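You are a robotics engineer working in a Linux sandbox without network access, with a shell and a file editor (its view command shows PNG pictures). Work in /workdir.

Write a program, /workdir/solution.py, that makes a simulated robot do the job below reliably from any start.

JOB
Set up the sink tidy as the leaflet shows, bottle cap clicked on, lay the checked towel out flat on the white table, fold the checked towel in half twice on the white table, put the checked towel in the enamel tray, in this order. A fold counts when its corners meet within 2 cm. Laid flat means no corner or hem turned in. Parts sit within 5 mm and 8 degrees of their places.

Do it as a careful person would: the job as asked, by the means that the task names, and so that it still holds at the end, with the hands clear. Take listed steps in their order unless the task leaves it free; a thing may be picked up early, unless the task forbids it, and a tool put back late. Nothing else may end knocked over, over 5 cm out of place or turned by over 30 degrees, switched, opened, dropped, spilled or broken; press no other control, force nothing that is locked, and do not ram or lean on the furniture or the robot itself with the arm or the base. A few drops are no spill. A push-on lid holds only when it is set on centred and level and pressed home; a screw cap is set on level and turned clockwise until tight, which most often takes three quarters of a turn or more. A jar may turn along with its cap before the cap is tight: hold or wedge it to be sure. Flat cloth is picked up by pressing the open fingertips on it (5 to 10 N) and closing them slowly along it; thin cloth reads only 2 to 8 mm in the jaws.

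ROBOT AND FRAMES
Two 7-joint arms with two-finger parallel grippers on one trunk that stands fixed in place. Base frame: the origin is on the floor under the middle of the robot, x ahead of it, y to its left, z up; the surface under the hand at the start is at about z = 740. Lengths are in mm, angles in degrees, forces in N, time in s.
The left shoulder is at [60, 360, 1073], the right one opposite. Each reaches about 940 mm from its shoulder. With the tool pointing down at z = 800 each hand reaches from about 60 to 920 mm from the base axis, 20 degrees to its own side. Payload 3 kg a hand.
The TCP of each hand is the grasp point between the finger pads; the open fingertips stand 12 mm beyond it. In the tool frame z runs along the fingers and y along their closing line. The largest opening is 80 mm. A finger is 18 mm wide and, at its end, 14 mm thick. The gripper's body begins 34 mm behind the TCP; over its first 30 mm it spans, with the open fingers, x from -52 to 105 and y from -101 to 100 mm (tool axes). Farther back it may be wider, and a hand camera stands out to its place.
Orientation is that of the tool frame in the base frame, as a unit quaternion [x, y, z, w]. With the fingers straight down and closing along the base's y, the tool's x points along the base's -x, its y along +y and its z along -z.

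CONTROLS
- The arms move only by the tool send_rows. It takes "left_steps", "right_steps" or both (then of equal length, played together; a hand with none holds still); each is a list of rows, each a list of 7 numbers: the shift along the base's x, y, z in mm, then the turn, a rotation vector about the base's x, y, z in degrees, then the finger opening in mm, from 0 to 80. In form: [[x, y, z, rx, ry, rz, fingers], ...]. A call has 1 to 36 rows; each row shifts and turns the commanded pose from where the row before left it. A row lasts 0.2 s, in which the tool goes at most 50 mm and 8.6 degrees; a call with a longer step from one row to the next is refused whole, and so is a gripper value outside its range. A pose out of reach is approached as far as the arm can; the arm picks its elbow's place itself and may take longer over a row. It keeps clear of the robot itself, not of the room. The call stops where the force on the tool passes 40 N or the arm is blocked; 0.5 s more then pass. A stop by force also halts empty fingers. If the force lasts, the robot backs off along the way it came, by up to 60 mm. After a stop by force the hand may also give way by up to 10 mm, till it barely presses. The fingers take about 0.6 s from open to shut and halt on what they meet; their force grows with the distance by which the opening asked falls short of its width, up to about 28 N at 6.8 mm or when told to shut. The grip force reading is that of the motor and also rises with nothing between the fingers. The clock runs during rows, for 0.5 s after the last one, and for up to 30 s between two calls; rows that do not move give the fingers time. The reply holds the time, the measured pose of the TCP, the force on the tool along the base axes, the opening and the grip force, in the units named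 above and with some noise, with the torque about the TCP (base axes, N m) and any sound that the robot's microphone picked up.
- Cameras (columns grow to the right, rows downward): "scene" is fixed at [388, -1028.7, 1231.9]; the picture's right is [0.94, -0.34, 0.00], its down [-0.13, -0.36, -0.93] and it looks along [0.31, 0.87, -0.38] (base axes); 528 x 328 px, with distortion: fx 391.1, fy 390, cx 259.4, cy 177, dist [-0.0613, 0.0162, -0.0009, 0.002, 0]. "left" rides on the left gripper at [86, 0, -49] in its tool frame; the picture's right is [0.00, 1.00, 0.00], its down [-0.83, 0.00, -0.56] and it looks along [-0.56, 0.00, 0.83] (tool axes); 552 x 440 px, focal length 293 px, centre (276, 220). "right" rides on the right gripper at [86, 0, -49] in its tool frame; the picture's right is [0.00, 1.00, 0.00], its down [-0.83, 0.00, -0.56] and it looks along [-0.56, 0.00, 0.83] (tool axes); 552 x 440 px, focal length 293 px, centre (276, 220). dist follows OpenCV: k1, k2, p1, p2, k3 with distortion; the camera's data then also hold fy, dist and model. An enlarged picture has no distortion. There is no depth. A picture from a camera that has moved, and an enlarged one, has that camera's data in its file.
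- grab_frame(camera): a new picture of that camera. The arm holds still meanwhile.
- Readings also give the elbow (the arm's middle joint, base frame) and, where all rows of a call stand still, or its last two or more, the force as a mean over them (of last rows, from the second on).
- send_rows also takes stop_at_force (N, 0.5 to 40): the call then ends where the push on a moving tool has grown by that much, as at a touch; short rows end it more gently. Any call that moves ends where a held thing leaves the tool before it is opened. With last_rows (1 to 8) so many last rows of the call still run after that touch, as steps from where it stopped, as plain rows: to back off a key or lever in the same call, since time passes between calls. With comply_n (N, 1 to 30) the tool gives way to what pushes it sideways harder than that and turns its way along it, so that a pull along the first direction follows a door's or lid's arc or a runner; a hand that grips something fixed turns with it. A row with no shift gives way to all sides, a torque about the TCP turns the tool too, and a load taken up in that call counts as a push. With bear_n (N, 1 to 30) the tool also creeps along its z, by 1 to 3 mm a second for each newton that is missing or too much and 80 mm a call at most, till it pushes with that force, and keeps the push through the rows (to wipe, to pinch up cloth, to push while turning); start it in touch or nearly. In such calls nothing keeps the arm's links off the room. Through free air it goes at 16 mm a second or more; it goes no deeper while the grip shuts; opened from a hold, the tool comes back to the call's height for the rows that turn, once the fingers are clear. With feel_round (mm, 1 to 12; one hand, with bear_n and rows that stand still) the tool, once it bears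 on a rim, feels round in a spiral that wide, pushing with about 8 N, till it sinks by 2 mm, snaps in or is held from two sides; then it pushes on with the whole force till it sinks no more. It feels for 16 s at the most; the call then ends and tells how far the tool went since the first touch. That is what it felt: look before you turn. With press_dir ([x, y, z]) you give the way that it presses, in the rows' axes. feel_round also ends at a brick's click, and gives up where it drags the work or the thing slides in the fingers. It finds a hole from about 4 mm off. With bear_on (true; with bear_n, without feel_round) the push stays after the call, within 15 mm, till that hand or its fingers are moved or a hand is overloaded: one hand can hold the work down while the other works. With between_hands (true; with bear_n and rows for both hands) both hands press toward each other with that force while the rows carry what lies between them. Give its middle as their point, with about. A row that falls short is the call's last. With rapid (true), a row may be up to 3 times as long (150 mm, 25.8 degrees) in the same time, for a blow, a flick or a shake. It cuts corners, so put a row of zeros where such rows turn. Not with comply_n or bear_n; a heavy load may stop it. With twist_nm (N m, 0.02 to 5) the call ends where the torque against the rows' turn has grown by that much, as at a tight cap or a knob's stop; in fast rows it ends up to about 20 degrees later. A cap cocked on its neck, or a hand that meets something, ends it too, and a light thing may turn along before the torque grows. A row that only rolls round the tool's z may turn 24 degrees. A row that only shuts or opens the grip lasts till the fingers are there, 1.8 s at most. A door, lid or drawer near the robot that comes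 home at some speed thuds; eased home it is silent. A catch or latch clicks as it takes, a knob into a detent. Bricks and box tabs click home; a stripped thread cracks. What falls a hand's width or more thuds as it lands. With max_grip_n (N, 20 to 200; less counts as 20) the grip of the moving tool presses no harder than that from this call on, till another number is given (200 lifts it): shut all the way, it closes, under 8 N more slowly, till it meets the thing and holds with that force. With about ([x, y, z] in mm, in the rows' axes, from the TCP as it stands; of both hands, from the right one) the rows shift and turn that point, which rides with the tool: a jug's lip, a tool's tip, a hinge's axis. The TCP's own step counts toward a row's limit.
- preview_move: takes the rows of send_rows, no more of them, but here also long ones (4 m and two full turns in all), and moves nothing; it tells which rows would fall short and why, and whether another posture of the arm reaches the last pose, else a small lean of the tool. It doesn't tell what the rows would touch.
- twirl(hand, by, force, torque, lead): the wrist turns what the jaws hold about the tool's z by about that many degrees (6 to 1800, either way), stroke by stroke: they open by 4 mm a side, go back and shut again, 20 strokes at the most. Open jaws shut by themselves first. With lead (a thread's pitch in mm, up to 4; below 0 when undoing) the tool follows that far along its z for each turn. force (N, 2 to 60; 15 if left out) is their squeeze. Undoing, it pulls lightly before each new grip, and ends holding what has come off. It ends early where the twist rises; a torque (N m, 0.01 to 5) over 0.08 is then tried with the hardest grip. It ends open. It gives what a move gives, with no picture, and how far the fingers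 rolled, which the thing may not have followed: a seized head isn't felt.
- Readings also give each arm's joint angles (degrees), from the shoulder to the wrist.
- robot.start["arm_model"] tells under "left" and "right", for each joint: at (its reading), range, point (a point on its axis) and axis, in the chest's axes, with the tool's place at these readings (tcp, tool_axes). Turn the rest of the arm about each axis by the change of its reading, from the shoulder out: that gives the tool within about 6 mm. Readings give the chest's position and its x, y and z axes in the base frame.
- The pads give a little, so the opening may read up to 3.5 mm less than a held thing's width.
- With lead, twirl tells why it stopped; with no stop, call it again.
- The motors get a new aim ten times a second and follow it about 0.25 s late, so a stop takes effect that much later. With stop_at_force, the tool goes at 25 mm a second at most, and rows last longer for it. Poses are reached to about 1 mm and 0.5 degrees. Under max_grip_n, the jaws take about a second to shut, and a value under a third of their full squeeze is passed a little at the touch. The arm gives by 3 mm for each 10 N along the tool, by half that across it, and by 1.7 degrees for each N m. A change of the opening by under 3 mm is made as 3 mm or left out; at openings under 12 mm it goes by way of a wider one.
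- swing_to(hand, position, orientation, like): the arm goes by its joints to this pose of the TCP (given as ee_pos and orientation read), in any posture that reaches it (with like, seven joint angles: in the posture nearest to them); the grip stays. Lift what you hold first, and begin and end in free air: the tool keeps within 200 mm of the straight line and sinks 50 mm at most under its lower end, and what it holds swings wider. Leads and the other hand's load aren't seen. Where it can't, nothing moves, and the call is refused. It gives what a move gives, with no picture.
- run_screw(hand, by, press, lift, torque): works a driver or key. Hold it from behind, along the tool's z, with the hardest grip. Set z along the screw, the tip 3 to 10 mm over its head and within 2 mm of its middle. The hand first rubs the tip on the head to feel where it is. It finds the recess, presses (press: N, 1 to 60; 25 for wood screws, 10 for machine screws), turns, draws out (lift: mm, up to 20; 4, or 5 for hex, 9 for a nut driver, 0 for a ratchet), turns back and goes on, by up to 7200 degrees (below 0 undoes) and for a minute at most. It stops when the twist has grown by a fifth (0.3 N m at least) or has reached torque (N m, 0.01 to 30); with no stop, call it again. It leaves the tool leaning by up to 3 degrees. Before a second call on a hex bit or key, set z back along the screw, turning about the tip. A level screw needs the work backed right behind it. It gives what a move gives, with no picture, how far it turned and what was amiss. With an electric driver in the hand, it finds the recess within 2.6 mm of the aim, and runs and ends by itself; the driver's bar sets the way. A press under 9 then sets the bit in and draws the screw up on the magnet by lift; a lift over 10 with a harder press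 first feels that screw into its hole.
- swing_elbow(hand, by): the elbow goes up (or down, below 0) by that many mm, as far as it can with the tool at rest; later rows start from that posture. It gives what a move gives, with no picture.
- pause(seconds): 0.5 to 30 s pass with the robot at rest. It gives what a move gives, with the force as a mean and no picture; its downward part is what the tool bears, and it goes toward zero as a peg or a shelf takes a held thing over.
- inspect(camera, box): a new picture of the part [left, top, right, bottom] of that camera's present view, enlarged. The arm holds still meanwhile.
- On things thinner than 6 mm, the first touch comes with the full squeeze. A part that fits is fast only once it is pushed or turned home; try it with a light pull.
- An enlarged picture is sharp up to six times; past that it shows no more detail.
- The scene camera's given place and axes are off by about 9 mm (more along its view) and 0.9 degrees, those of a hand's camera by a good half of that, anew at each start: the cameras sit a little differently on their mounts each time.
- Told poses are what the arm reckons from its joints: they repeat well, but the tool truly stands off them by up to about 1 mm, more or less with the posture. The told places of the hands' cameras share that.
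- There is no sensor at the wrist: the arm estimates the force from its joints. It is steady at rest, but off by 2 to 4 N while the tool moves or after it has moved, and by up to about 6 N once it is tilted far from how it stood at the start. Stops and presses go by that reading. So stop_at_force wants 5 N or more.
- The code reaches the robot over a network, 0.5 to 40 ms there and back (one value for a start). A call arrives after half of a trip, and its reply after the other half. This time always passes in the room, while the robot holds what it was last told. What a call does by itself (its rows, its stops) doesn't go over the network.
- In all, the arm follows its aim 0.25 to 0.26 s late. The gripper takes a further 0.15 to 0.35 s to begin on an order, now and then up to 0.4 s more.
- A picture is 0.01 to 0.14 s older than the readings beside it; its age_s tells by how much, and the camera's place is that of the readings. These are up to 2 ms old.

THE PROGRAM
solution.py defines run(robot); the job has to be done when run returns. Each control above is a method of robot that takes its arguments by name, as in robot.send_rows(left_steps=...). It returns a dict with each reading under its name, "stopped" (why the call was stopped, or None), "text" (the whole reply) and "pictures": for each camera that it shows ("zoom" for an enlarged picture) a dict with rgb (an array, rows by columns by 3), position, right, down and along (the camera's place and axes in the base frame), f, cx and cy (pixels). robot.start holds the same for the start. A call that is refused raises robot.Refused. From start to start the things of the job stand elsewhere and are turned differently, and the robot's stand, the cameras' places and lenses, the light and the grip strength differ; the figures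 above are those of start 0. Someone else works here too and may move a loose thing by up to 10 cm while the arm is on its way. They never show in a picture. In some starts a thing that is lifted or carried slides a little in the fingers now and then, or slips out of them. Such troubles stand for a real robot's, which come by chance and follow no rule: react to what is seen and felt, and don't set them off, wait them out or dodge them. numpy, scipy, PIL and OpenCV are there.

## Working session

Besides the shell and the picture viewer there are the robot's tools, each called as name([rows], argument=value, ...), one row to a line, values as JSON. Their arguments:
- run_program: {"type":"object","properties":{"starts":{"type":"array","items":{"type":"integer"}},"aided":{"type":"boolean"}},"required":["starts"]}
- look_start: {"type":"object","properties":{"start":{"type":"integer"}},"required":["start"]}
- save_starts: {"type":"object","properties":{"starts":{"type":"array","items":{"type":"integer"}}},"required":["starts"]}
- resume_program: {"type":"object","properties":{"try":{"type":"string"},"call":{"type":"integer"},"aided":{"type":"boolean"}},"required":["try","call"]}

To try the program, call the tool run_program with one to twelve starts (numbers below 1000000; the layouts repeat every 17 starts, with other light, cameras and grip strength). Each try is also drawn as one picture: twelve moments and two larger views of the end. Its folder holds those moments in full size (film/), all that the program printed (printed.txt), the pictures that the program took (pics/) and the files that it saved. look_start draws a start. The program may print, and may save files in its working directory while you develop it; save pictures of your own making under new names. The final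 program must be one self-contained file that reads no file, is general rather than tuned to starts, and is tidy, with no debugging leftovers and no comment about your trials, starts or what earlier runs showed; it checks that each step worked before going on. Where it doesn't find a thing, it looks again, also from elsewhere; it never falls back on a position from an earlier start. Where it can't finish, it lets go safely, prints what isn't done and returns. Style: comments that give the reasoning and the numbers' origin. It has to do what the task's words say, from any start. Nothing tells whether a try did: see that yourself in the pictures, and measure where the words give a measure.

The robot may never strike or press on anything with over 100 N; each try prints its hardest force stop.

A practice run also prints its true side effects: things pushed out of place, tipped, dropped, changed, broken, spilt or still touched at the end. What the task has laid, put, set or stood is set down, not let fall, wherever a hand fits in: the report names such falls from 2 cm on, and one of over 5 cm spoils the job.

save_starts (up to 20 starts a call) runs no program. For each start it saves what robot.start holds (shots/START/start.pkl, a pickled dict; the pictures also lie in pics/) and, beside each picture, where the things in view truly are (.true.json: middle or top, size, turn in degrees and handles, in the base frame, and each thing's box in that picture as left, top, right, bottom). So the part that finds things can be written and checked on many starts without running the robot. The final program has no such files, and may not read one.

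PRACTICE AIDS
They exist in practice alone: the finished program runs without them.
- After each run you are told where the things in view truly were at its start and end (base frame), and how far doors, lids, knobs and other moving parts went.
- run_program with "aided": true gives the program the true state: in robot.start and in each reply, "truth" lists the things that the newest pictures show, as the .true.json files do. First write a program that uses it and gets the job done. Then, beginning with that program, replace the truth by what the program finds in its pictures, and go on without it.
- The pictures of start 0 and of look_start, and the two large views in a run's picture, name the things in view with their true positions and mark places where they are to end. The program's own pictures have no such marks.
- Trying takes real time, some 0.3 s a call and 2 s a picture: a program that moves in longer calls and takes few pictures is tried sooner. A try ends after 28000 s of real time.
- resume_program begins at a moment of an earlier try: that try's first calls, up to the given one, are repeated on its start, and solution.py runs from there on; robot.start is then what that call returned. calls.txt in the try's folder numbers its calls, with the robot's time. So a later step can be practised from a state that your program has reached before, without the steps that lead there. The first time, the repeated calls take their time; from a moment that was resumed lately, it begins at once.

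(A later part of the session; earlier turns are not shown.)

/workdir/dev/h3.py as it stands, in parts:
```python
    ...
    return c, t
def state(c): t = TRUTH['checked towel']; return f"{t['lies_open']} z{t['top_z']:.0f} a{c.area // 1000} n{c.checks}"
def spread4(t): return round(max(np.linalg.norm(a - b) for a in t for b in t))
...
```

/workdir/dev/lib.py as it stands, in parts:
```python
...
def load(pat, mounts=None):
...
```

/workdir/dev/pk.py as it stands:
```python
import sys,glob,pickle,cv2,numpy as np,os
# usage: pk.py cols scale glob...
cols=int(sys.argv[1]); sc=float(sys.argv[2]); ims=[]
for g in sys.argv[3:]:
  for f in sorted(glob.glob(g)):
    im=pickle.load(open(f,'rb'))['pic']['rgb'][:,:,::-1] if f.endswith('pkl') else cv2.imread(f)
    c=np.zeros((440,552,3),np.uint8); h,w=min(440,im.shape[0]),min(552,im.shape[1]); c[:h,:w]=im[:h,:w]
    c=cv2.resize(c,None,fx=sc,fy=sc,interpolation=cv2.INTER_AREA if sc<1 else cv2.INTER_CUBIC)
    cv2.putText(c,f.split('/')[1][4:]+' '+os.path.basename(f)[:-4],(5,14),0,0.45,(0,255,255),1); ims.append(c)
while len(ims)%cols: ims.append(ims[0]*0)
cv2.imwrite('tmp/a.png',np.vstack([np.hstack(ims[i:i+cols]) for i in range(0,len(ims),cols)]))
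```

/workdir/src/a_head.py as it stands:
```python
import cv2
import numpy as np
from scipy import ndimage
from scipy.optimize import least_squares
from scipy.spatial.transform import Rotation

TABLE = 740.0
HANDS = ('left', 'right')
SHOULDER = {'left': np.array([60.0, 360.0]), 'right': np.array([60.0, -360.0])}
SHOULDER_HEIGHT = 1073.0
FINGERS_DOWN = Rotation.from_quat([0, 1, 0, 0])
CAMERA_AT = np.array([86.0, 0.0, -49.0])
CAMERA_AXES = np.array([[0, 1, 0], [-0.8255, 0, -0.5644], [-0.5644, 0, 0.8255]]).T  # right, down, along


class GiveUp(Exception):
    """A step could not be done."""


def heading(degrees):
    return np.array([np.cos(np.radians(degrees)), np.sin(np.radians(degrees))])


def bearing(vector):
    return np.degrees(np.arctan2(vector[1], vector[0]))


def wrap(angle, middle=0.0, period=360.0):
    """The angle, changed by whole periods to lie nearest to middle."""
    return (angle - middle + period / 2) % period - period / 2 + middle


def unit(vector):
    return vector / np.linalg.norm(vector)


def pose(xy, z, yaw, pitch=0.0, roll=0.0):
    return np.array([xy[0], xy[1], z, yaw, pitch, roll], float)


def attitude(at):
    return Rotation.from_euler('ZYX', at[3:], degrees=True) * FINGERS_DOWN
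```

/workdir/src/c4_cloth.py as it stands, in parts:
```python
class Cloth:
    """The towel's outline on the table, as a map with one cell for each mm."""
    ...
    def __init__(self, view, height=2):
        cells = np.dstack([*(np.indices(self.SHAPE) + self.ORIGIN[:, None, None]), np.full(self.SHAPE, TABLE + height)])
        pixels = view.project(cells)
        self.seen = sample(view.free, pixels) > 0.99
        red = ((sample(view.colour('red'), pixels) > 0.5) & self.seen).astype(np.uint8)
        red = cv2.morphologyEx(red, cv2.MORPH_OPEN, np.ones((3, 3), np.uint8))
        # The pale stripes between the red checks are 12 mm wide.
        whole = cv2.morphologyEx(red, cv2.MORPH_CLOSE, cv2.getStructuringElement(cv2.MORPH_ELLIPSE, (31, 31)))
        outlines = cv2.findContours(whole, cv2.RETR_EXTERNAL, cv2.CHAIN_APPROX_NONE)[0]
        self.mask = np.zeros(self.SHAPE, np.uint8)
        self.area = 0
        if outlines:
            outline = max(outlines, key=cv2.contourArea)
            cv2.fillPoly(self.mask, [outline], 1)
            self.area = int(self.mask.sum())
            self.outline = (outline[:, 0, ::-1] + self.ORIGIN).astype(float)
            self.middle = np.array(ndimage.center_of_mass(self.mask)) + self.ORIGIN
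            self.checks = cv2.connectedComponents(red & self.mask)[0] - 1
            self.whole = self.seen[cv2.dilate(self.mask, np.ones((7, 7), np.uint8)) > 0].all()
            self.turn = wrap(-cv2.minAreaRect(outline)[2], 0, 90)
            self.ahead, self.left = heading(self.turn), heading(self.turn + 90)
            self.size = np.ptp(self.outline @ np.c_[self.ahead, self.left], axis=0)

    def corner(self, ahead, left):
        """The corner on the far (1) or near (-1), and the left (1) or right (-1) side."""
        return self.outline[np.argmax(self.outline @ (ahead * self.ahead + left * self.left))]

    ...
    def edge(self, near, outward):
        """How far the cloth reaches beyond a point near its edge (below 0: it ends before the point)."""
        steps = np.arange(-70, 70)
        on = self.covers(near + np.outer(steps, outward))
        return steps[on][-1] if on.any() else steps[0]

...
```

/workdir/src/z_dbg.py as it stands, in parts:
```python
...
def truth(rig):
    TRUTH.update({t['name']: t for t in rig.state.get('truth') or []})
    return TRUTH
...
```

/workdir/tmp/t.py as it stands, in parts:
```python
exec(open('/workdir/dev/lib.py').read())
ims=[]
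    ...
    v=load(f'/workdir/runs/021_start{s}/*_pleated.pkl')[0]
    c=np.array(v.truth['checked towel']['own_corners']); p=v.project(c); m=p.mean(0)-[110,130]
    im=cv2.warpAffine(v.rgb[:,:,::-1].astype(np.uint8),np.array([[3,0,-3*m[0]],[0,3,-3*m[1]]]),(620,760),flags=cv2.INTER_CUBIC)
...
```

View /workdir/tmp/a.png

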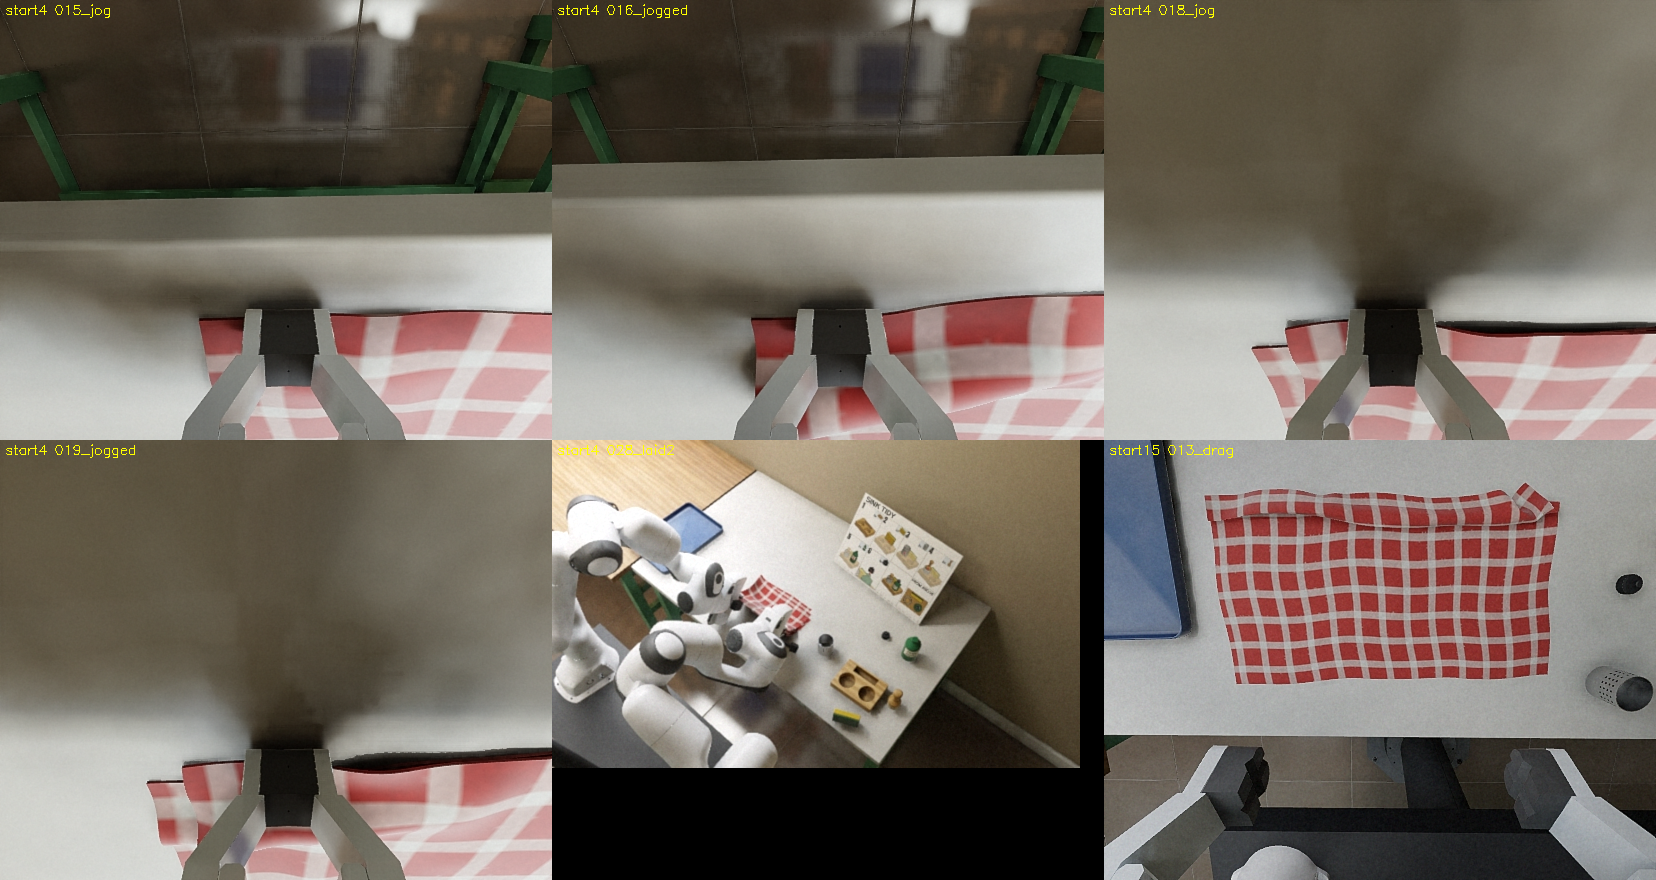

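```bash
cd /workdir; grep -n "name=" runs/022_start1/solution.py runs/021_start1/solution.py runs/020_start1/solution.py | cut -c1-330; grep -H "pass" runs/02[012]_start*/printed.txt | cut -c6-170 | sed 's/.printed.txt//'; grep -h -E "stretch|held corner|bear" runs/024_start{15,6,0}/log.txt | head -20 | cut -c1-150;  python3 dev/pk.py 4 0.8 'runs/024_start*/*_pass.pkl' 'runs/024_start15/*_pleated.pkl' 'runs/024_start[067]/*_drag.pkl' 'runs/024_start12/*_drag.pkl' 'runs/024_start0/*_fold2.pkl' 'runs/024_start13/*_loaded.pkl'
```

```text
runs/022_start1/solution.py:499:def snap(rig, cam, name=''):
runs/022_start1/solution.py:777:        V.update([dict(name='A', flap=26, rev=0, gap=2, pull=0, drags=[(-1, 60), (1, 60)]), dict(name='B', flap=26, rev=20, gap=2, pull=0, drags=[(1, 30)]),
runs/022_start1/solution.py:778:                  dict(name='C', flap=26, rev=20, gap=2, pull=0, drags=[(-1, 45), (1, 45)]), dict(name='D', flap=32, rev=30, gap=0.5, pull=40, drags=[(1, 20)])][k % 4])
runs/021_start1/solution.py:499:def snap(rig, cam, name=''):
runs/020_start1/solution.py:499:def snap(rig, cam, name=''):
020_start1:pass -1 0 0.73 z779 a125 n111; smooth 0.77 z779 a133 n115
020_start12:pass 1 0 0.93 z759 a166 n131; smooth 0.94 z760 a167 n131
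020_start13:pass 1 0 0.9 z767 a159 n131; smooth 0.93 z762 a162 n128
020_start15:pass -1 0 0.67 z775 a118 n98; smooth 0.71 z775 a125 n98
020_start4:pass 1 0 0.92 z762 a162 n132; smooth 0.96 z759 a169 n135
020_start7:pass 1 0 0.9 z761 a160 n128; smooth 0.94 z759 a165 n129
021_start1:miss corner; pass 0.24 z784 a37 n37; drag 0.24 z782 a36 n38; smooth 0.25 z782 a39 n36
021_start12:miss corner; pass 0.26 z786 a44 n32; drag 0.27 z776 a45 n41; smooth 0.29 z776 a48 n48
021_start13:pass 0.41 z783 a70 n58; drag 0.48 z783 a81 n65; smooth 0.51 z780 a87 n71
021_start15:pass 0.22 z796 a38 n34; drag 0.24 z793 a43 n37; smooth 0.25 z792 a45 n36
021_start4:pass 0.23 z786 a36 n45; drag 0.25 z786 a39 n48; smooth 0.26 z788 a39 n48
021_start7:pass 0.34 z788 a54 n57; drag 0.34 z788 a53 n56; smooth 0.35 z787 a55 n58
022_start0:pass C 0.88 z763 a155 n134; drag -1 1.0 z756 a179 n139; drag 1 1.0 z748 a178 n139; 
022_start1:near 85 3.0 pass A 0.92 z764 a163 n129; drag -1 0.98 z760 a173 n133; drag 1 0.98 z758 a165 n127; 
022_start12:pass D 0.81 z765 a142 n117; drag 1 0.87 z759 a152 n128; 
022_start13:pass A 0.97 z756 a174 n139; drag -1 1.0 z747 a179 n139; drag 1 1.0 z745 a180 n139; 
022_start15:near 55 2.7 pass B 0.96 z761 a171 n138; drag 1 1.0 z753 a176 n139; 
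022_start3:near 80 2.3 pass D 0.9 z770 a161 n123; drag 1 0.92 z771 a162 n127; 
022_start4:pass B 0.93 z766 a165 n139; drag 1 0.98 z748 a169 n136; 
022_start7:pass C 0.85 z762 a148 n121; drag -1 0.93 z761 a162 n129; drag 1 0.98 z757 a172 n135; 
   bear [[6.5, 6.1], [6.8, 7.6]] [np.float64(750.8), np.float64(753.6)] [[-0.02, -0.08, -0.16], [-0.1, 0.0, 0.07]]
   held corner [2.4, 2.4]
   stretch 240 [0.5, 0.8, 1.4, 2.0, 5.1]
   bear [[4.4, 3.2], [4.4, 5.0]] [np.float64(756.0), np.float64(752.5)] [[0.05, -0.2, 0.02], [-0.03, -0.26, -0.06]]
   bear [[6.5, 4.8], [7.7, 7.0]] [np.float64(752.2), np.float64(751.4)] [[0.22, 0.44, -0.09], [0.12, 0.14, 0.1]]
   held corner [2.5, 2.3]
   stretch 225 [8.2, 13.2]
   bear [[5.0, 2.9], [4.9, 4.9]] [np.float64(754.8), np.float64(751.8)] [[0.08, -0.01, -0.14], [-0.09, -0.04, 0.19]]
   bear [[8.4, 7.7], [10.4, 9.1]] [np.float64(748.5), np.float64(749.4)] [[0.07, 0.15, -0.01], [-0.13, -0.06, 0.06]]
   bear [[2.2], [2.6]] [np.float64(755.4)] [[0.05, 0.19, 0.04]]
   bear [[16.7, 15.4], [16.5, 17.4]] [np.float64(753.8), np.float64(751.4)] [[0.02, 0.08, -0.1], [0.15, 0.01, 0.01]]
   bear [[6.3, 5.2], [8.5, 6.7]] [np.float64(749.9), np.float64(750.3)] [[-0.18, 0.34, 0.05], [-0.09, 0.25, -0.03]]
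   held corner [2.7, 2.3]
   stretch 235 [1.5, 0.2, 2.8, 3.6]
   bear [[3.5, 2.0], [3.9, 3.6]] [np.float64(753.6), np.float64(753.2)] [[-0.24, -0.15, 0.14], [0.14, 0.08, 0.05]]
   bear [[7.9, 9.5], [9.9, 9.4]] [np.float64(748.0), np.float64(749.5)] [[-0.28, 0.0, 0.16], [0.0, 0.26, -0.01]]
   bear [[1.4], [2.7]] [np.float64(753.3)] [[0.29, 0.02, 0.08]]
   bear [[2.3], [4.3]] [np.float64(752.3)] [[0.01, 0.18, 0.07]]
   bear [[16.6, 13.5], [22.2, 15.6]] [np.float64(753.7), np.float64(752.1)] [[-0.2, 0.56, -0.03], [-0.06, 0.32, 0.12]]
```

View /workdir/tmp/a.png

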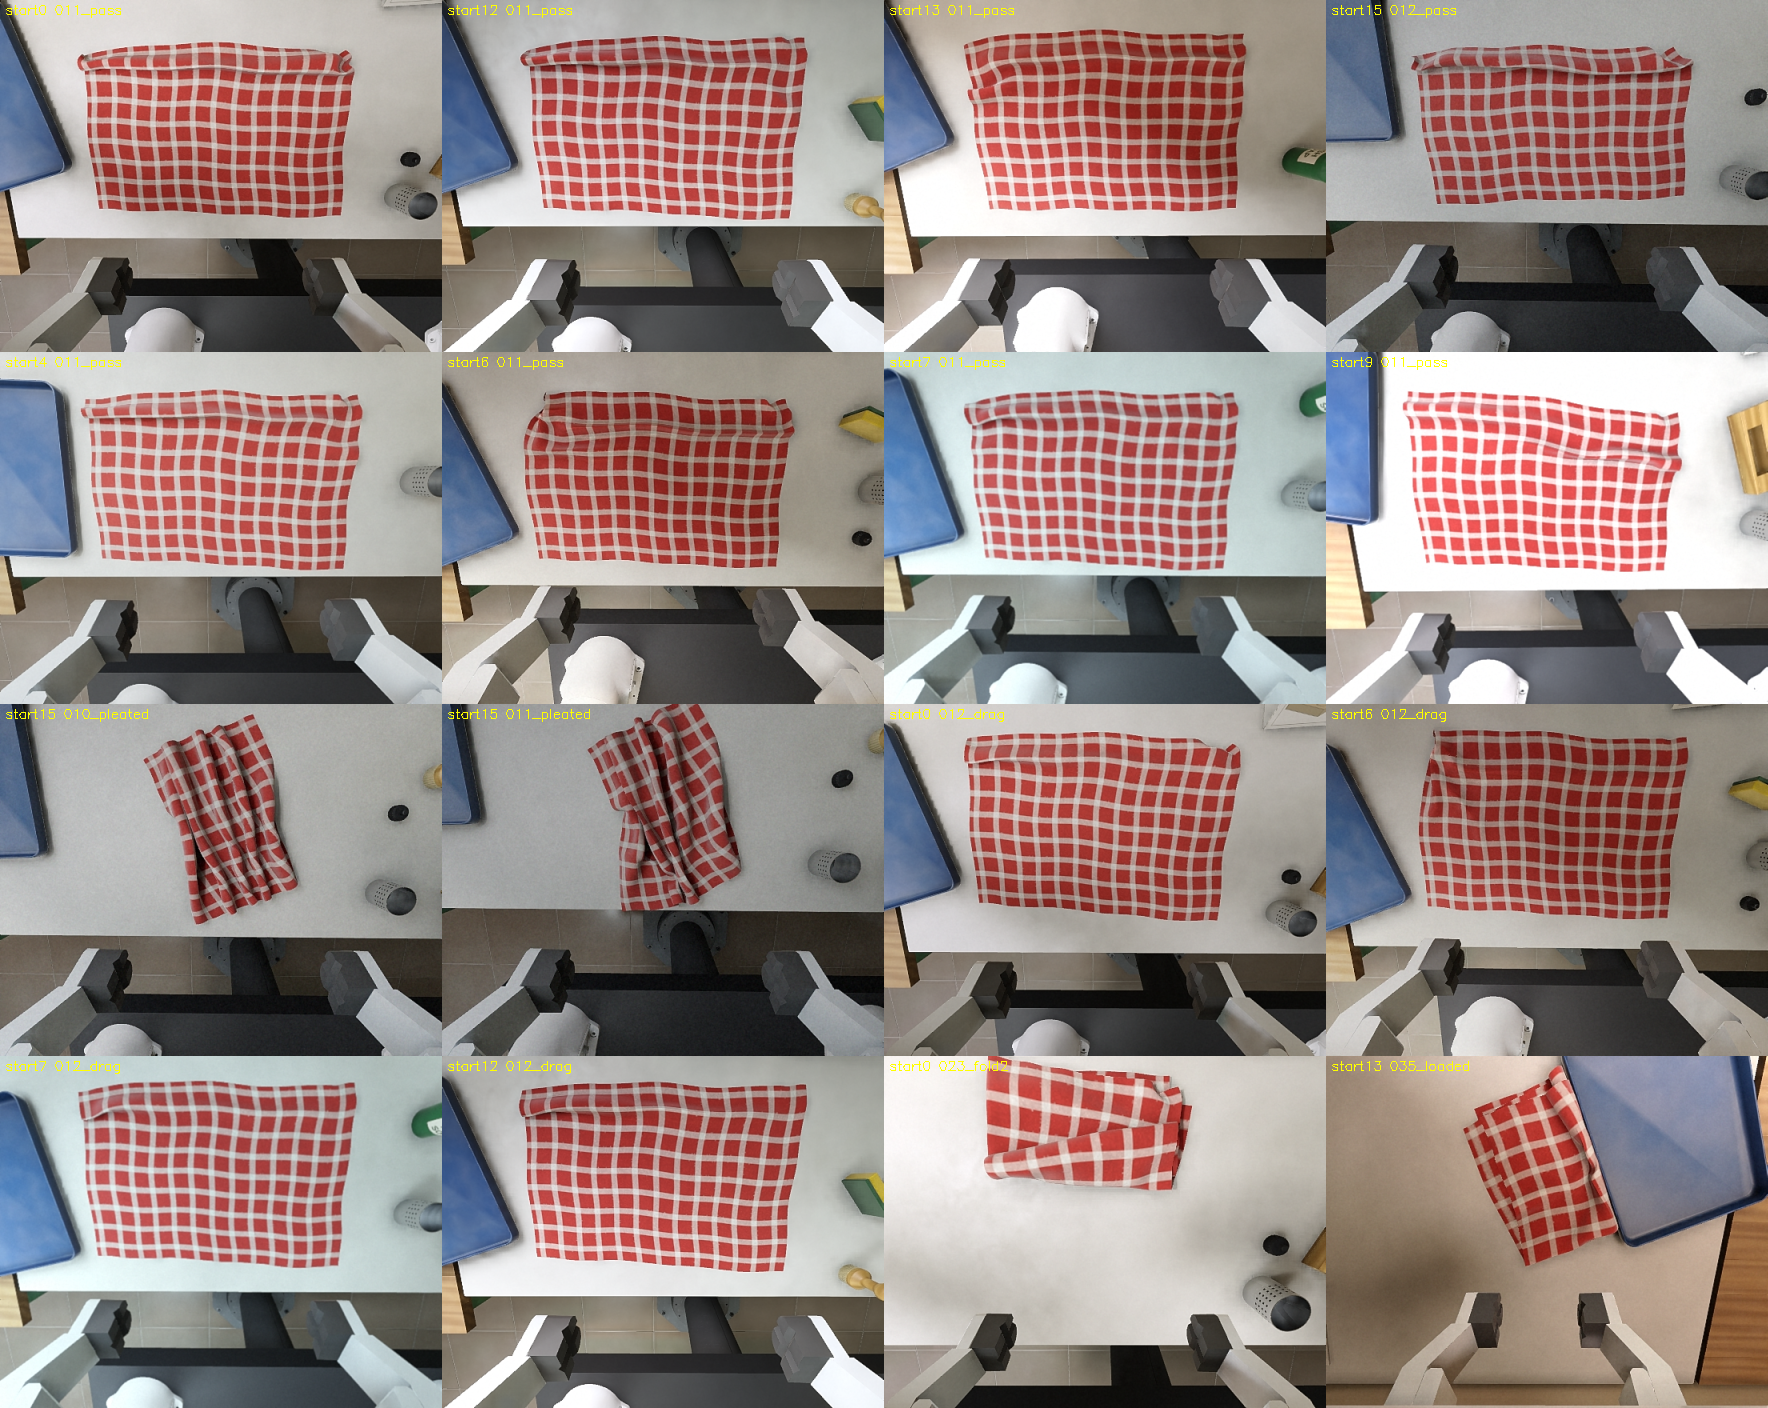

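```bash
cd /workdir; python3 - <<'E'
s=open('src/c4_cloth.py').read()
s=s.replace("""            self.checks = cv2.connectedComponents(red & self.mask)[0] - 1
""","""            count, _, stats, centres = cv2.connectedComponentsWithStats(red & self.mask)
            self.checks = count - 1
            self.squares = centres[(stats[:, 4] > 560) & (stats[:, 4] < 1050), ::-1] + self.ORIGIN
""")
s+='''

PITCH = 40.0


def weave(cloth, seed):
    """Numbers the whole checks by (row, column), going from neighbour to neighbour from the one nearest to seed."""
    squares = cloth.squares
    found = {(0, 0): np.linalg.norm(squares - seed, axis=1).argmin()}
    queue = [(0, 0)]
    for row, column in queue:
        for step in ((1, 0), (-1, 0), (0, 1), (0, -1)):
            guess = squares[found[row, column]] + PITCH * (step[0] * cloth.ahead + step[1] * cloth.left)
            miss = np.linalg.norm(squares - guess, axis=1)
            cell = row + step[0], column + step[1]
            if miss.min() < 11 and cell not in found and miss.argmin() not in found.values():
                found[cell] = miss.argmin()
                queue.append(cell)
    cells = np.array(list(found)) - np.min(list(found), axis=0)
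    net = np.full((*cells.max(axis=0) + 1, 2), np.nan)
    net[cells[:, 0], cells[:, 1]] = squares[list(found.values())]
    return net
'''
open('src/c4_cloth.py','w').write(s)
E
cat > tmp/q.py <<'E'
exec(open('dev/lib.py').read())
from scipy.interpolate import RegularGridInterpolator as RG
nets=[]
for f in ['023_start4/012','023_start7/012','023_start15/013','022_start0/013','022_start13/013','024_start4/012','024_start13/012','024_start9/012','024_start7/012','024_start6/012']:
    v=load(f'runs/{f}_drag.pkl')[0]; c=Cloth(v); net=weave(c,c.middle)
    t=np.array(v.truth['checked towel']['own_corners'])[:,:2]
    ok=~np.isnan(net[...,0])
    m=[np.median([c.edge(p,d) for p in P if not np.isnan(p[0])]) for P,d in ((net[0],-c.ahead),(net[-1],c.ahead),(net[:,0],-c.left),(net[:,-1],c.left))]
    C=np.array([c.corner(*s) for s in ((-1,-1),(1,-1),(1,1),(-1,1))])
    print(f,net.shape,ok.sum(),m,(C-t).ravel())
    if net.shape[:2]!=(8,12) or not ok.all(): continue
    at=RG((np.arange(8)*40+m[0],np.arange(12)*40+m[2]),net,bounds_error=False,fill_value=None)
    Lx,Ly=280+m[0]+m[1],440+m[2]+m[3]
    out=[]
    for ni,fi in ((10,10),(10,40),(10,60),(10,80),(10,100),(30,80),(50,10),(50,80)):
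        n=at([ni,Ly/2])[0]; fp=at([Lx-fi,Ly/2])[0]
        if ni==10: n=(C[0]+C[3])/2+10*c.ahead
        if fi==10: fp=(C[1]+C[2])/2-10*c.ahead
        u=unit(fp-n); w=np.array([-u[1],u[0]]); q=(C-n)@np.c_[u,w]; q[2:,1]*=-1
        out.append(f'{ni},{fi}:'+str(np.r_[q[3]-q[0],(q[2]-q[1])].round().astype(int).tolist()).replace(' ',''))
    print('   ',*out)
E
python3 tmp/q.py
```

```text
023_start4/012 (8, 12, 2) 96 [np.float64(43.0), np.float64(30.5), np.float64(43.5), np.float64(32.0)] [ 5.  0.  0. -1. -1. -7.  5. -8.]
    10,10:[18,-1,15,1] 10,40:[22,-1,19,5] 10,60:[20,-1,17,3] 10,80:[21,-1,18,4] 10,100:[27,-1,23,12] 30,80:[15,5,12,2] 50,10:[10,10,7,0] 50,80:[10,10,7,1]
023_start7/012 (8, 12, 2) 96 [np.float64(42.0), np.float64(31.5), np.float64(43.0), np.float64(31.0)] [  8.   1.   0.  -1.  -2. -10.  10. -11.]
    10,10:[21,-1,16,1] 10,40:[23,-1,18,3] 10,60:[23,-1,18,3] 10,80:[25,-1,20,6] 10,100:[31,-1,26,13] 30,80:[16,9,11,3] 50,10:[10,14,5,0] 50,80:[11,14,6,2]
023_start15/013 (9, 13, 2) 100 [np.float64(9.5), np.float64(31.0), np.float64(10.0), np.float64(32.5)] [ 4. -3.  3. -5.  4. -6.  9. -5.]
022_start0/013 (9, 12, 2) 98 [np.float64(9.5), np.float64(30.5), np.float64(43.5), np.float64(32.0)] [ 6.  4.  2. -2.  0. -8.  9. -5.]
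022_start13/013 (8, 13, 2) 101 [np.float64(44.0), np.float64(33.0), np.float64(9.0), np.float64(33.0)] [  0.   5.  -2.   7.  -2.   8. -20.   5.]
024_start4/012 (8, 12, 2) 96 [np.float64(43.0), np.float64(31.5), np.float64(43.5), np.float64(32.0)] [ 5. -1.  0.  0. -2. -5.  4. -7.]
    10,10:[16,-1,11,1] 10,40:[17,-1,12,2] 10,60:[17,-1,12,1] 10,80:[18,-1,13,4] 10,100:[24,-1,19,12] 30,80:[14,4,9,3] 50,10:[9,9,4,0] 50,80:[9,9,4,1]
024_start13/012 (8, 13, 2) 104 [np.float64(44.0), np.float64(32.0), np.float64(10.0), np.float64(32.5)] [  4. -10.   6.  -9.   2.  -4.   4.  -8.]
024_start9/012 (8, 12, 2) 96 [np.float64(43.0), np.float64(30.0), np.float64(42.5), np.float64(32.0)] [ -1.  10. -10.  11.  -9.   3.  -4.   2.]
    10,10:[18,-1,20,1] 10,40:[16,-1,17,-2] 10,60:[15,-1,17,-3] 10,80:[17,-1,19,0] 10,100:[23,-1,25,8] 30,80:[8,8,10,-3] 50,10:[8,13,9,1] 50,80:[4,13,5,-4]
024_start7/012 (8, 12, 2) 91 [np.float64(42.0), np.float64(28.0), np.float64(44.0), np.float64(31.0)] [  8.   0.   0.  -2.  -1. -10.   9. -12.]
024_start6/012 (8, 13, 2) 97 [np.float64(43.0), np.float64(31.0), np.float64(9.0), np.float64(32.0)] [ 10.   1.   0.  -4.  -3.  -9.  16. -12.]
```

```bash
cd /workdir; sed -i 's/(stats\[:, 4\] > 560)/(stats[:, 4] > 640)/' src/c4_cloth.py; cat > tmp/q.py <<'E'
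exec(open('dev/lib.py').read())
from scipy.interpolate import RegularGridInterpolator as RG
G=[];CS=[]
for f in ['023_start4/012','023_start7/012','023_start15/013','022_start0/013','022_start13/013','024_start4/012','024_start13/012','024_start9/012']:
    v=load(f'runs/{f}_drag.pkl')[0]; c=Cloth(v); net=weave(c,c.middle)
    t=np.array(v.truth['checked towel']['own_corners'])[:,:2]
    if net.shape[:2]!=(8,12) or np.isnan(net).any(): print(f,net.shape); continue
    C=np.array([c.corner(*s) for s in ((-1,-1),(1,-1),(1,1),(-1,1))])
    # camera error removed by an affine map from the seen corners to the true ones is too rough: use the net's own frame
    m=net.reshape(-1,2).mean(0); a=bearing((net[:,-1]-net[:,0]).mean(0))-90; R=np.c_[heading(a),heading(a+90)]
    G.append((net-m)@R); CS.append((C-m)@R)
G=np.mean(G,0); C=np.mean(CS,0); print(C.round(1))
print('x by column',(G[...,0]-np.arange(8)[:,None]*40+140).mean(0).round(1)); print('y by row',(G[...,1]-np.arange(12)[None]*40+220).mean(1).round(1))
print((G[...,0]-np.arange(8)[:,None]*40+140).round().astype(int)); print((G[...,1]-np.arange(12)[None]*40+220).round().astype(int))
at=RG((np.arange(8)*40+43,np.arange(12)*40+43),G,bounds_error=False,fill_value=None)
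for name,(i,j),ys in (('right',(0,1),lambda d:d),('left',(3,2),lambda d:515-d)):
  for hi in (16,45):
    for fi in (238,200,165):
      out=[]
      for kh,kf in ((0,0),(0,1),(0,-1),(1,0),(-1,0),(1,1),(-1,-1)):
        h=at([177+14.7*kh,ys(hi)])[0]; f=at([177+14.7*kf,ys(fi)])[0]; u=unit(f-h); w=np.array([u[1],-u[0]]); w*=np.sign(w[0])
        a,b=(C[i]-h)@np.c_[u,-w],(C[j]-h)@np.c_[u,w]; out.append(f'{kh},{kf}:'+str((b-a).round().astype(int).tolist()).replace(' ',''))
      print(name,hi,fi,*out)
E
python3 tmp/q.py
```

```text
023_start15/013 (8, 12, 2)
022_start0/013 (8, 12, 2)
024_start13/012 (8, 13, 2)
[[-176.5 -270.3]
 [ 171.  -256.2]
 [ 164.1  249.5]
 [-181.3  230.9]]
x by column [-1.4 -1.9 -1.1 -1.  -0.9  1.2  3.6  3.2  0.8 -0.7 -0.5 -1.4]
y by row [-7.9 -2.9  0.6  2.8  3.5  2.   0.4  1.6]
[[ 2  0  1  4  3  3  5  6  5  2  1  2]
 [ 1 -1  1  3  2  2  5  6  4  0  0  1]
 [ 0 -2  1  1  1  2  5  6  3  0  0  0]
 [-2 -2  0  0  0  2  5  5  2  0  0  0]
 [-2 -2 -1 -1 -2  1  4  4  0 -1  0 -1]
 [-3 -2 -2 -3 -3  1  4  2 -1 -1 -1 -2]
 [-4 -3 -3 -5 -3  0  2  0 -2 -2 -2 -4]
 [-4 -4 -5 -7 -5 -1 -1 -3 -4 -3 -3 -6]]
[[ -7  -7  -8  -7  -7  -6  -6  -6  -7  -9 -11 -13]
 [ -1  -1   0   0   0  -1  -1  -3  -5  -7  -8  -9]
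 [  5   5   4   3   2   1   0  -1  -2  -3  -3  -4]
 [  5   4   3   3   3   3   3   4   3   2   1   0]
 [  4   4   4   5   5   5   6   5   4   2   0  -2]
 [  5   5   5   5   4   4   3   1   0  -1  -3  -3]
 [  4   3   2   1   0  -1  -1  -1  -1  -1  -1  -1]
 [  2   1   1   1   1   2   2   3   3   2   1   0]]
right 16 238 0,0:[18,10] 0,1:[41,13] 0,-1:[-4,7] 1,0:[-4,-21] -1,0:[41,42] 1,1:[18,-19] -1,-1:[18,39]
right 16 200 0,0:[16,10] 0,1:[42,13] 0,-1:[-12,7] 1,0:[-12,-22] -1,0:[43,42] 1,1:[15,-19] -1,-1:[16,39]
right 16 165 0,0:[17,10] 0,1:[50,14] 0,-1:[-17,6] 1,0:[-17,-23] -1,0:[51,43] 1,1:[16,-19] -1,-1:[18,39]
right 45 238 0,0:[19,11] 0,1:[45,19] 0,-1:[-7,4] 1,0:[-7,-25] -1,0:[45,48] 1,1:[19,-18] -1,-1:[19,41]
right 45 200 0,0:[16,11] 0,1:[48,20] 0,-1:[-16,1] 1,0:[-17,-28] -1,0:[49,49] 1,1:[15,-19] -1,-1:[17,40]
right 45 165 0,0:[18,11] 0,1:[58,23] 0,-1:[-24,-1] 1,0:[-24,-30] -1,0:[60,52] 1,1:[17,-18] -1,-1:[19,40]
left 16 238 0,0:[-10,-3] 0,1:[13,-2] 0,-1:[-33,-4] 1,0:[-33,-32] -1,0:[12,26] 1,1:[-10,-32] -1,-1:[-11,26]
left 16 200 0,0:[-8,-3] 0,1:[19,-2] 0,-1:[-36,-4] 1,0:[-36,-33] -1,0:[19,26] 1,1:[-8,-32] -1,-1:[-8,26]
left 16 165 0,0:[-11,-3] 0,1:[23,-2] 0,-1:[-45,-4] 1,0:[-46,-33] -1,0:[23,26] 1,1:[-11,-32] -1,-1:[-11,26]
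left 45 238 0,0:[-10,-3] 0,1:[16,2] 0,-1:[-37,-8] 1,0:[-37,-37] -1,0:[16,31] 1,1:[-10,-32] -1,-1:[-10,26]
left 45 200 0,0:[-8,-2] 0,1:[25,4] 0,-1:[-41,-9] 1,0:[-41,-38] -1,0:[25,33] 1,1:[-8,-31] -1,-1:[-8,27]
left 45 165 0,0:[-11,-3] 0,1:[31,5] 0,-1:[-53,-11] 1,0:[-54,-40] -1,0:[31,34] 1,1:[-12,-32] -1,-1:[-11,26]
```

```bash
cd /workdir; ls; ls src dev runs | head -120; wc -l src/* dev/*.py; cat dev/mk.sh
```

```text
__pycache__
dev
pics
runs
shots
solution.py
src
start0
tmp
dev:
base.py
clear.py
e1.py
e2.py
e3.py
e4.py
e5.py
e6.py
e7.py
e8.py
e9.py
f1.py
f2.py
f3.py
f4.py
g1.py
h0.py
h1.py
h2.py
h3.py
last.sh
layouts.py
lib.py
mk.sh
mont.py
p1.py
pk.py
res.sh

runs:
002_start1
003_start0
004_start0
005_start3
006_start3
007_start3
008_start3
009_start3
010_start6
011_start6
012_start6
013_start10
013_start13
013_start9
014_start0
014_start1
014_start10
014_start13
014_start3
014_start6
014_start9
015_start0
015_start12
015_start13
015_start16
015_start5
015_start6
015_start7
015_start9
016_start13
017_start0
017_start10
017_start13
017_start14
017_start2
017_start5
018_start0
019_start1
019_start11
019_start12
019_start13
019_start15
019_start16
019_start3
019_start4
019_start6
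019_start7
019_start8
019_start9
020_start1
020_start12
020_start13
020_start15
020_start4
020_start7
021_start1
021_start12
021_start13
021_start15
021_start4
021_start7
022_start0
022_start1
022_start12
022_start13
022_start15
022_start3
022_start4
022_start7
023_start1
023_start12
023_start13
023_start15
023_start4
023_start7
024_start0
024_start12
024_start13
024_start15
024_start4
024_start6
024_start7
024_start9

src:
a_head.py
b_rig.py
c1_shapes.py
c2_view.py
    44 src/a_head.py
   113 src/b_rig.py
   122 src/c1_shapes.py
   126 src/c2_view.py
    70 src/c4_cloth.py
    44 src/d_plan.py
    27 src/z_dbg.py
   115 dev/base.py
    18 dev/clear.py
    18 dev/e1.py
    25 dev/e2.py
    47 dev/e3.py
    46 dev/e4.py
    13 dev/e5.py
    11 dev/e6.py
    49 dev/e7.py
    55 dev/e8.py
    22 dev/e9.py
    46 dev/f1.py
    91 dev/f2.py
    89 dev/f3.py
    12 dev/f4.py
   212 dev/g1.py
    93 dev/h0.py
   142 dev/h1.py
   180 dev/h2.py
   194 dev/h3.py
    44 dev/layouts.py
    43 dev/lib.py
    17 dev/mont.py
    28 dev/p1.py
    11 dev/pk.py
  2167 total
#!/bin/bash
cd /workdir; F=""; for a in "$@"; do F="$F dev/$a.py"; done; cat src/a_head.py src/b_rig.py src/c*.py src/d_plan.py src/z_dbg.py $F > solution.py; python3 -m py_compile solution.py; date
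```

```bash
cd /workdir; cat src/a_head.py src/b_rig.py
```

```text
import cv2
import numpy as np
from scipy import ndimage
from scipy.optimize import least_squares
from scipy.spatial.transform import Rotation

TABLE = 740.0
HANDS = ('left', 'right')
SHOULDER = {'left': np.array([60.0, 360.0]), 'right': np.array([60.0, -360.0])}
SHOULDER_HEIGHT = 1073.0
FINGERS_DOWN = Rotation.from_quat([0, 1, 0, 0])
CAMERA_AT = np.array([86.0, 0.0, -49.0])
CAMERA_AXES = np.array([[0, 1, 0], [-0.8255, 0, -0.5644], [-0.5644, 0, 0.8255]]).T  # right, down, along


class GiveUp(Exception):
    """A step could not be done."""


def heading(degrees):
    return np.array([np.cos(np.radians(degrees)), np.sin(np.radians(degrees))])


def bearing(vector):
    return np.degrees(np.arctan2(vector[1], vector[0]))


def wrap(angle, middle=0.0, period=360.0):
    """The angle, changed by whole periods to lie nearest to middle."""
    return (angle - middle + period / 2) % period - period / 2 + middle


def unit(vector):
    return vector / np.linalg.norm(vector)


def pose(xy, z, yaw, pitch=0.0, roll=0.0):
    return np.array([xy[0], xy[1], z, yaw, pitch, roll], float)


def attitude(at):
    return Rotation.from_euler('ZYX', at[3:], degrees=True) * FINGERS_DOWN


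class Rig:
    """The robot, with the newest readings and the pose each hand was last told."""

    def __init__(self, robot):
        self.robot = robot
        self.state = dict(robot.start)
        self.aim = {hand: self.measured(hand) for hand in HANDS}
        self.grip = {hand: min(80.0, self.width(hand)) for hand in HANDS}

    def call(self, name, **arguments):
        reply = getattr(self.robot, name)(**arguments)
        self.state.update(reply)
        return reply

    def measured(self, hand):
        at = np.array(self.state[hand + '_ee_pos'], float)
        turn = Rotation.from_quat(self.state[hand + '_orientation']) * FINGERS_DOWN.inv()
        yaw, pitch, roll = turn.as_euler('ZYX', degrees=True)
        return pose(at, at[2], wrap(yaw, middle_yaw(hand, at)), pitch, roll)

    def force(self, hand):
        return np.array(self.state[hand + '_wrist_force'], float)

    def width(self, hand):
        return self.state[hand + '_grip_width']

    def rows(self, legs):
        """Rows along straight legs; a leg is a dict of goals by hand, with its step in mm a row."""
        hands = [hand for hand in HANDS if any(hand in leg for leg in legs)]
        at = {hand: self.aim[hand] for hand in hands}
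        rows = {hand: [] for hand in hands}
        for leg in legs:
            way = {hand: leg.get(hand, at[hand]) - at[hand] for hand in hands}
            count = max(max(np.linalg.norm(w[:3]) / leg.get('step', 45), np.abs(w[3:]).sum() / 8.2, 1)
                        for w in way.values())
            count = int(np.ceil(count))
            for hand in hands:
                for _ in range(count):
                    goal = at[hand] + way[hand] / count
                    turn = (attitude(goal) * attitude(at[hand]).inv()).as_rotvec(degrees=True)
                    rows[hand].append([float(v) for v in (*(goal - at[hand])[:3], *turn, self.grip[hand])])
                    at[hand] = goal
        for hand in hands:  # the arm follows late, and is to be at rest when the call returns
            rows[hand].append([0.0] * 6 + [self.grip[hand]])
        return rows, at

    def move(self, *legs, **options):
        """Runs the legs; returns why the motion was stopped, or None."""
        rows, goals = self.rows(legs)
        stopped = None
        for first in range(0, len(next(iter(rows.values()))), 36):
            steps = {hand + '_steps': rows[hand][first:first + 36] for hand in rows}
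            reply = self.call('send_rows', **steps, **options)
            stopped = reply['stopped']
            if 'short' in reply['text']: log('   SHORT', np.round(goals[hand_ := list(goals)[-1]]).tolist(), [l[:10] + l[62:150] for l in reply['text'].split('\n') if 'short' in l])
            if stopped:
                if 'as was asked' not in stopped: log('   STOP', stopped[:90], np.round([self.measured(h) for h in goals]).tolist())
                break
        for hand, goal in goals.items():
            reached = np.linalg.norm(self.measured(hand)[:3] - goal[:3]) < 6
            self.aim[hand] = goal if reached and not stopped else self.measured(hand)
        return stopped

    def go(self, hand, goal, step=45, **options):
        return self.move({hand: goal, 'step': step}, **options)

    def shift(self, hands, by, step=45, **options):
        leg = {hand: self.aim[hand] + np.r_[by, 0, 0, 0] for hand in hands}
        return self.move({**leg, 'step': step}, **options)

    def unwind(self, hand):
        """Long runs of rows let the elbow drift sideways, toward the joints' stops; this sets it upright."""
        at = self.aim[hand]
        joints, upright = np.array(self.state[hand + '_joint angles']), upright_joints(hand, at)
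        if np.abs(joints - upright)[[0, 2]].max() > 22:
            try:
                self.call('swing_to', hand=hand, position=at[:3].tolist(), orientation=attitude(at).as_quat().tolist(),
                          like=upright.tolist())
            except self.robot.Refused as e:
                log('   unwind refused', hand, str(e)[:200])

    def jaws(self, hands, openings, **options):
        """One row for each opening, with the hands at rest."""
        steps = {hand + '_steps': [[0.0] * 6 + [float(w)] for w in openings] for hand in hands}
        self.grip.update({hand: float(openings[-1]) for hand in hands})
        return self.call('send_rows', **steps, **options)['stopped']


def middle_yaw(hand, xy):
    """The yaw at the middle of the last joint's range (-209 to 119 degrees)."""
    return bearing(xy[:2] - SHOULDER[hand]) + (45 if hand == 'right' else -45)


def wrist_of(hand, at):
    """The wrist from the shoulder. By the arm model it lies 210 mm behind the TCP and 88 mm to the near side."""
    axis = attitude(at).apply([0, 0, 1])
    arm = at[:3] - 210 * axis - np.r_[SHOULDER[hand], SHOULDER_HEIGHT]
    return arm - 88 * unit(arm - (arm @ axis) * axis)


def upright_joints(hand, at):
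    """Roughly the joint angles for a pose with the elbow on top; the links are 327 and 393 mm long."""
    wrist = wrist_of(hand, at)
    span = np.clip(np.linalg.norm(wrist), 220, 715)
    shoulder = (np.degrees(np.arccos(wrist[2] / np.linalg.norm(wrist)))
                - np.degrees(np.arccos((327 ** 2 + span ** 2 - 393 ** 2) / (2 * 327 * span))) - 14.6)
    elbow = 26.8 + np.degrees(np.arccos((span ** 2 - 327 ** 2 - 393 ** 2) / (2 * 327 * 393)))
    lean = at[4] * np.cos(np.radians(at[3] - bearing(wrist)))
    mirror = 1 if hand == 'right' else -1
    return np.array([mirror * bearing(wrist), shoulder, 0, elbow, 0, 180 - shoulder - elbow + lean,
                     mirror * (bearing(wrist) - at[3])])
```

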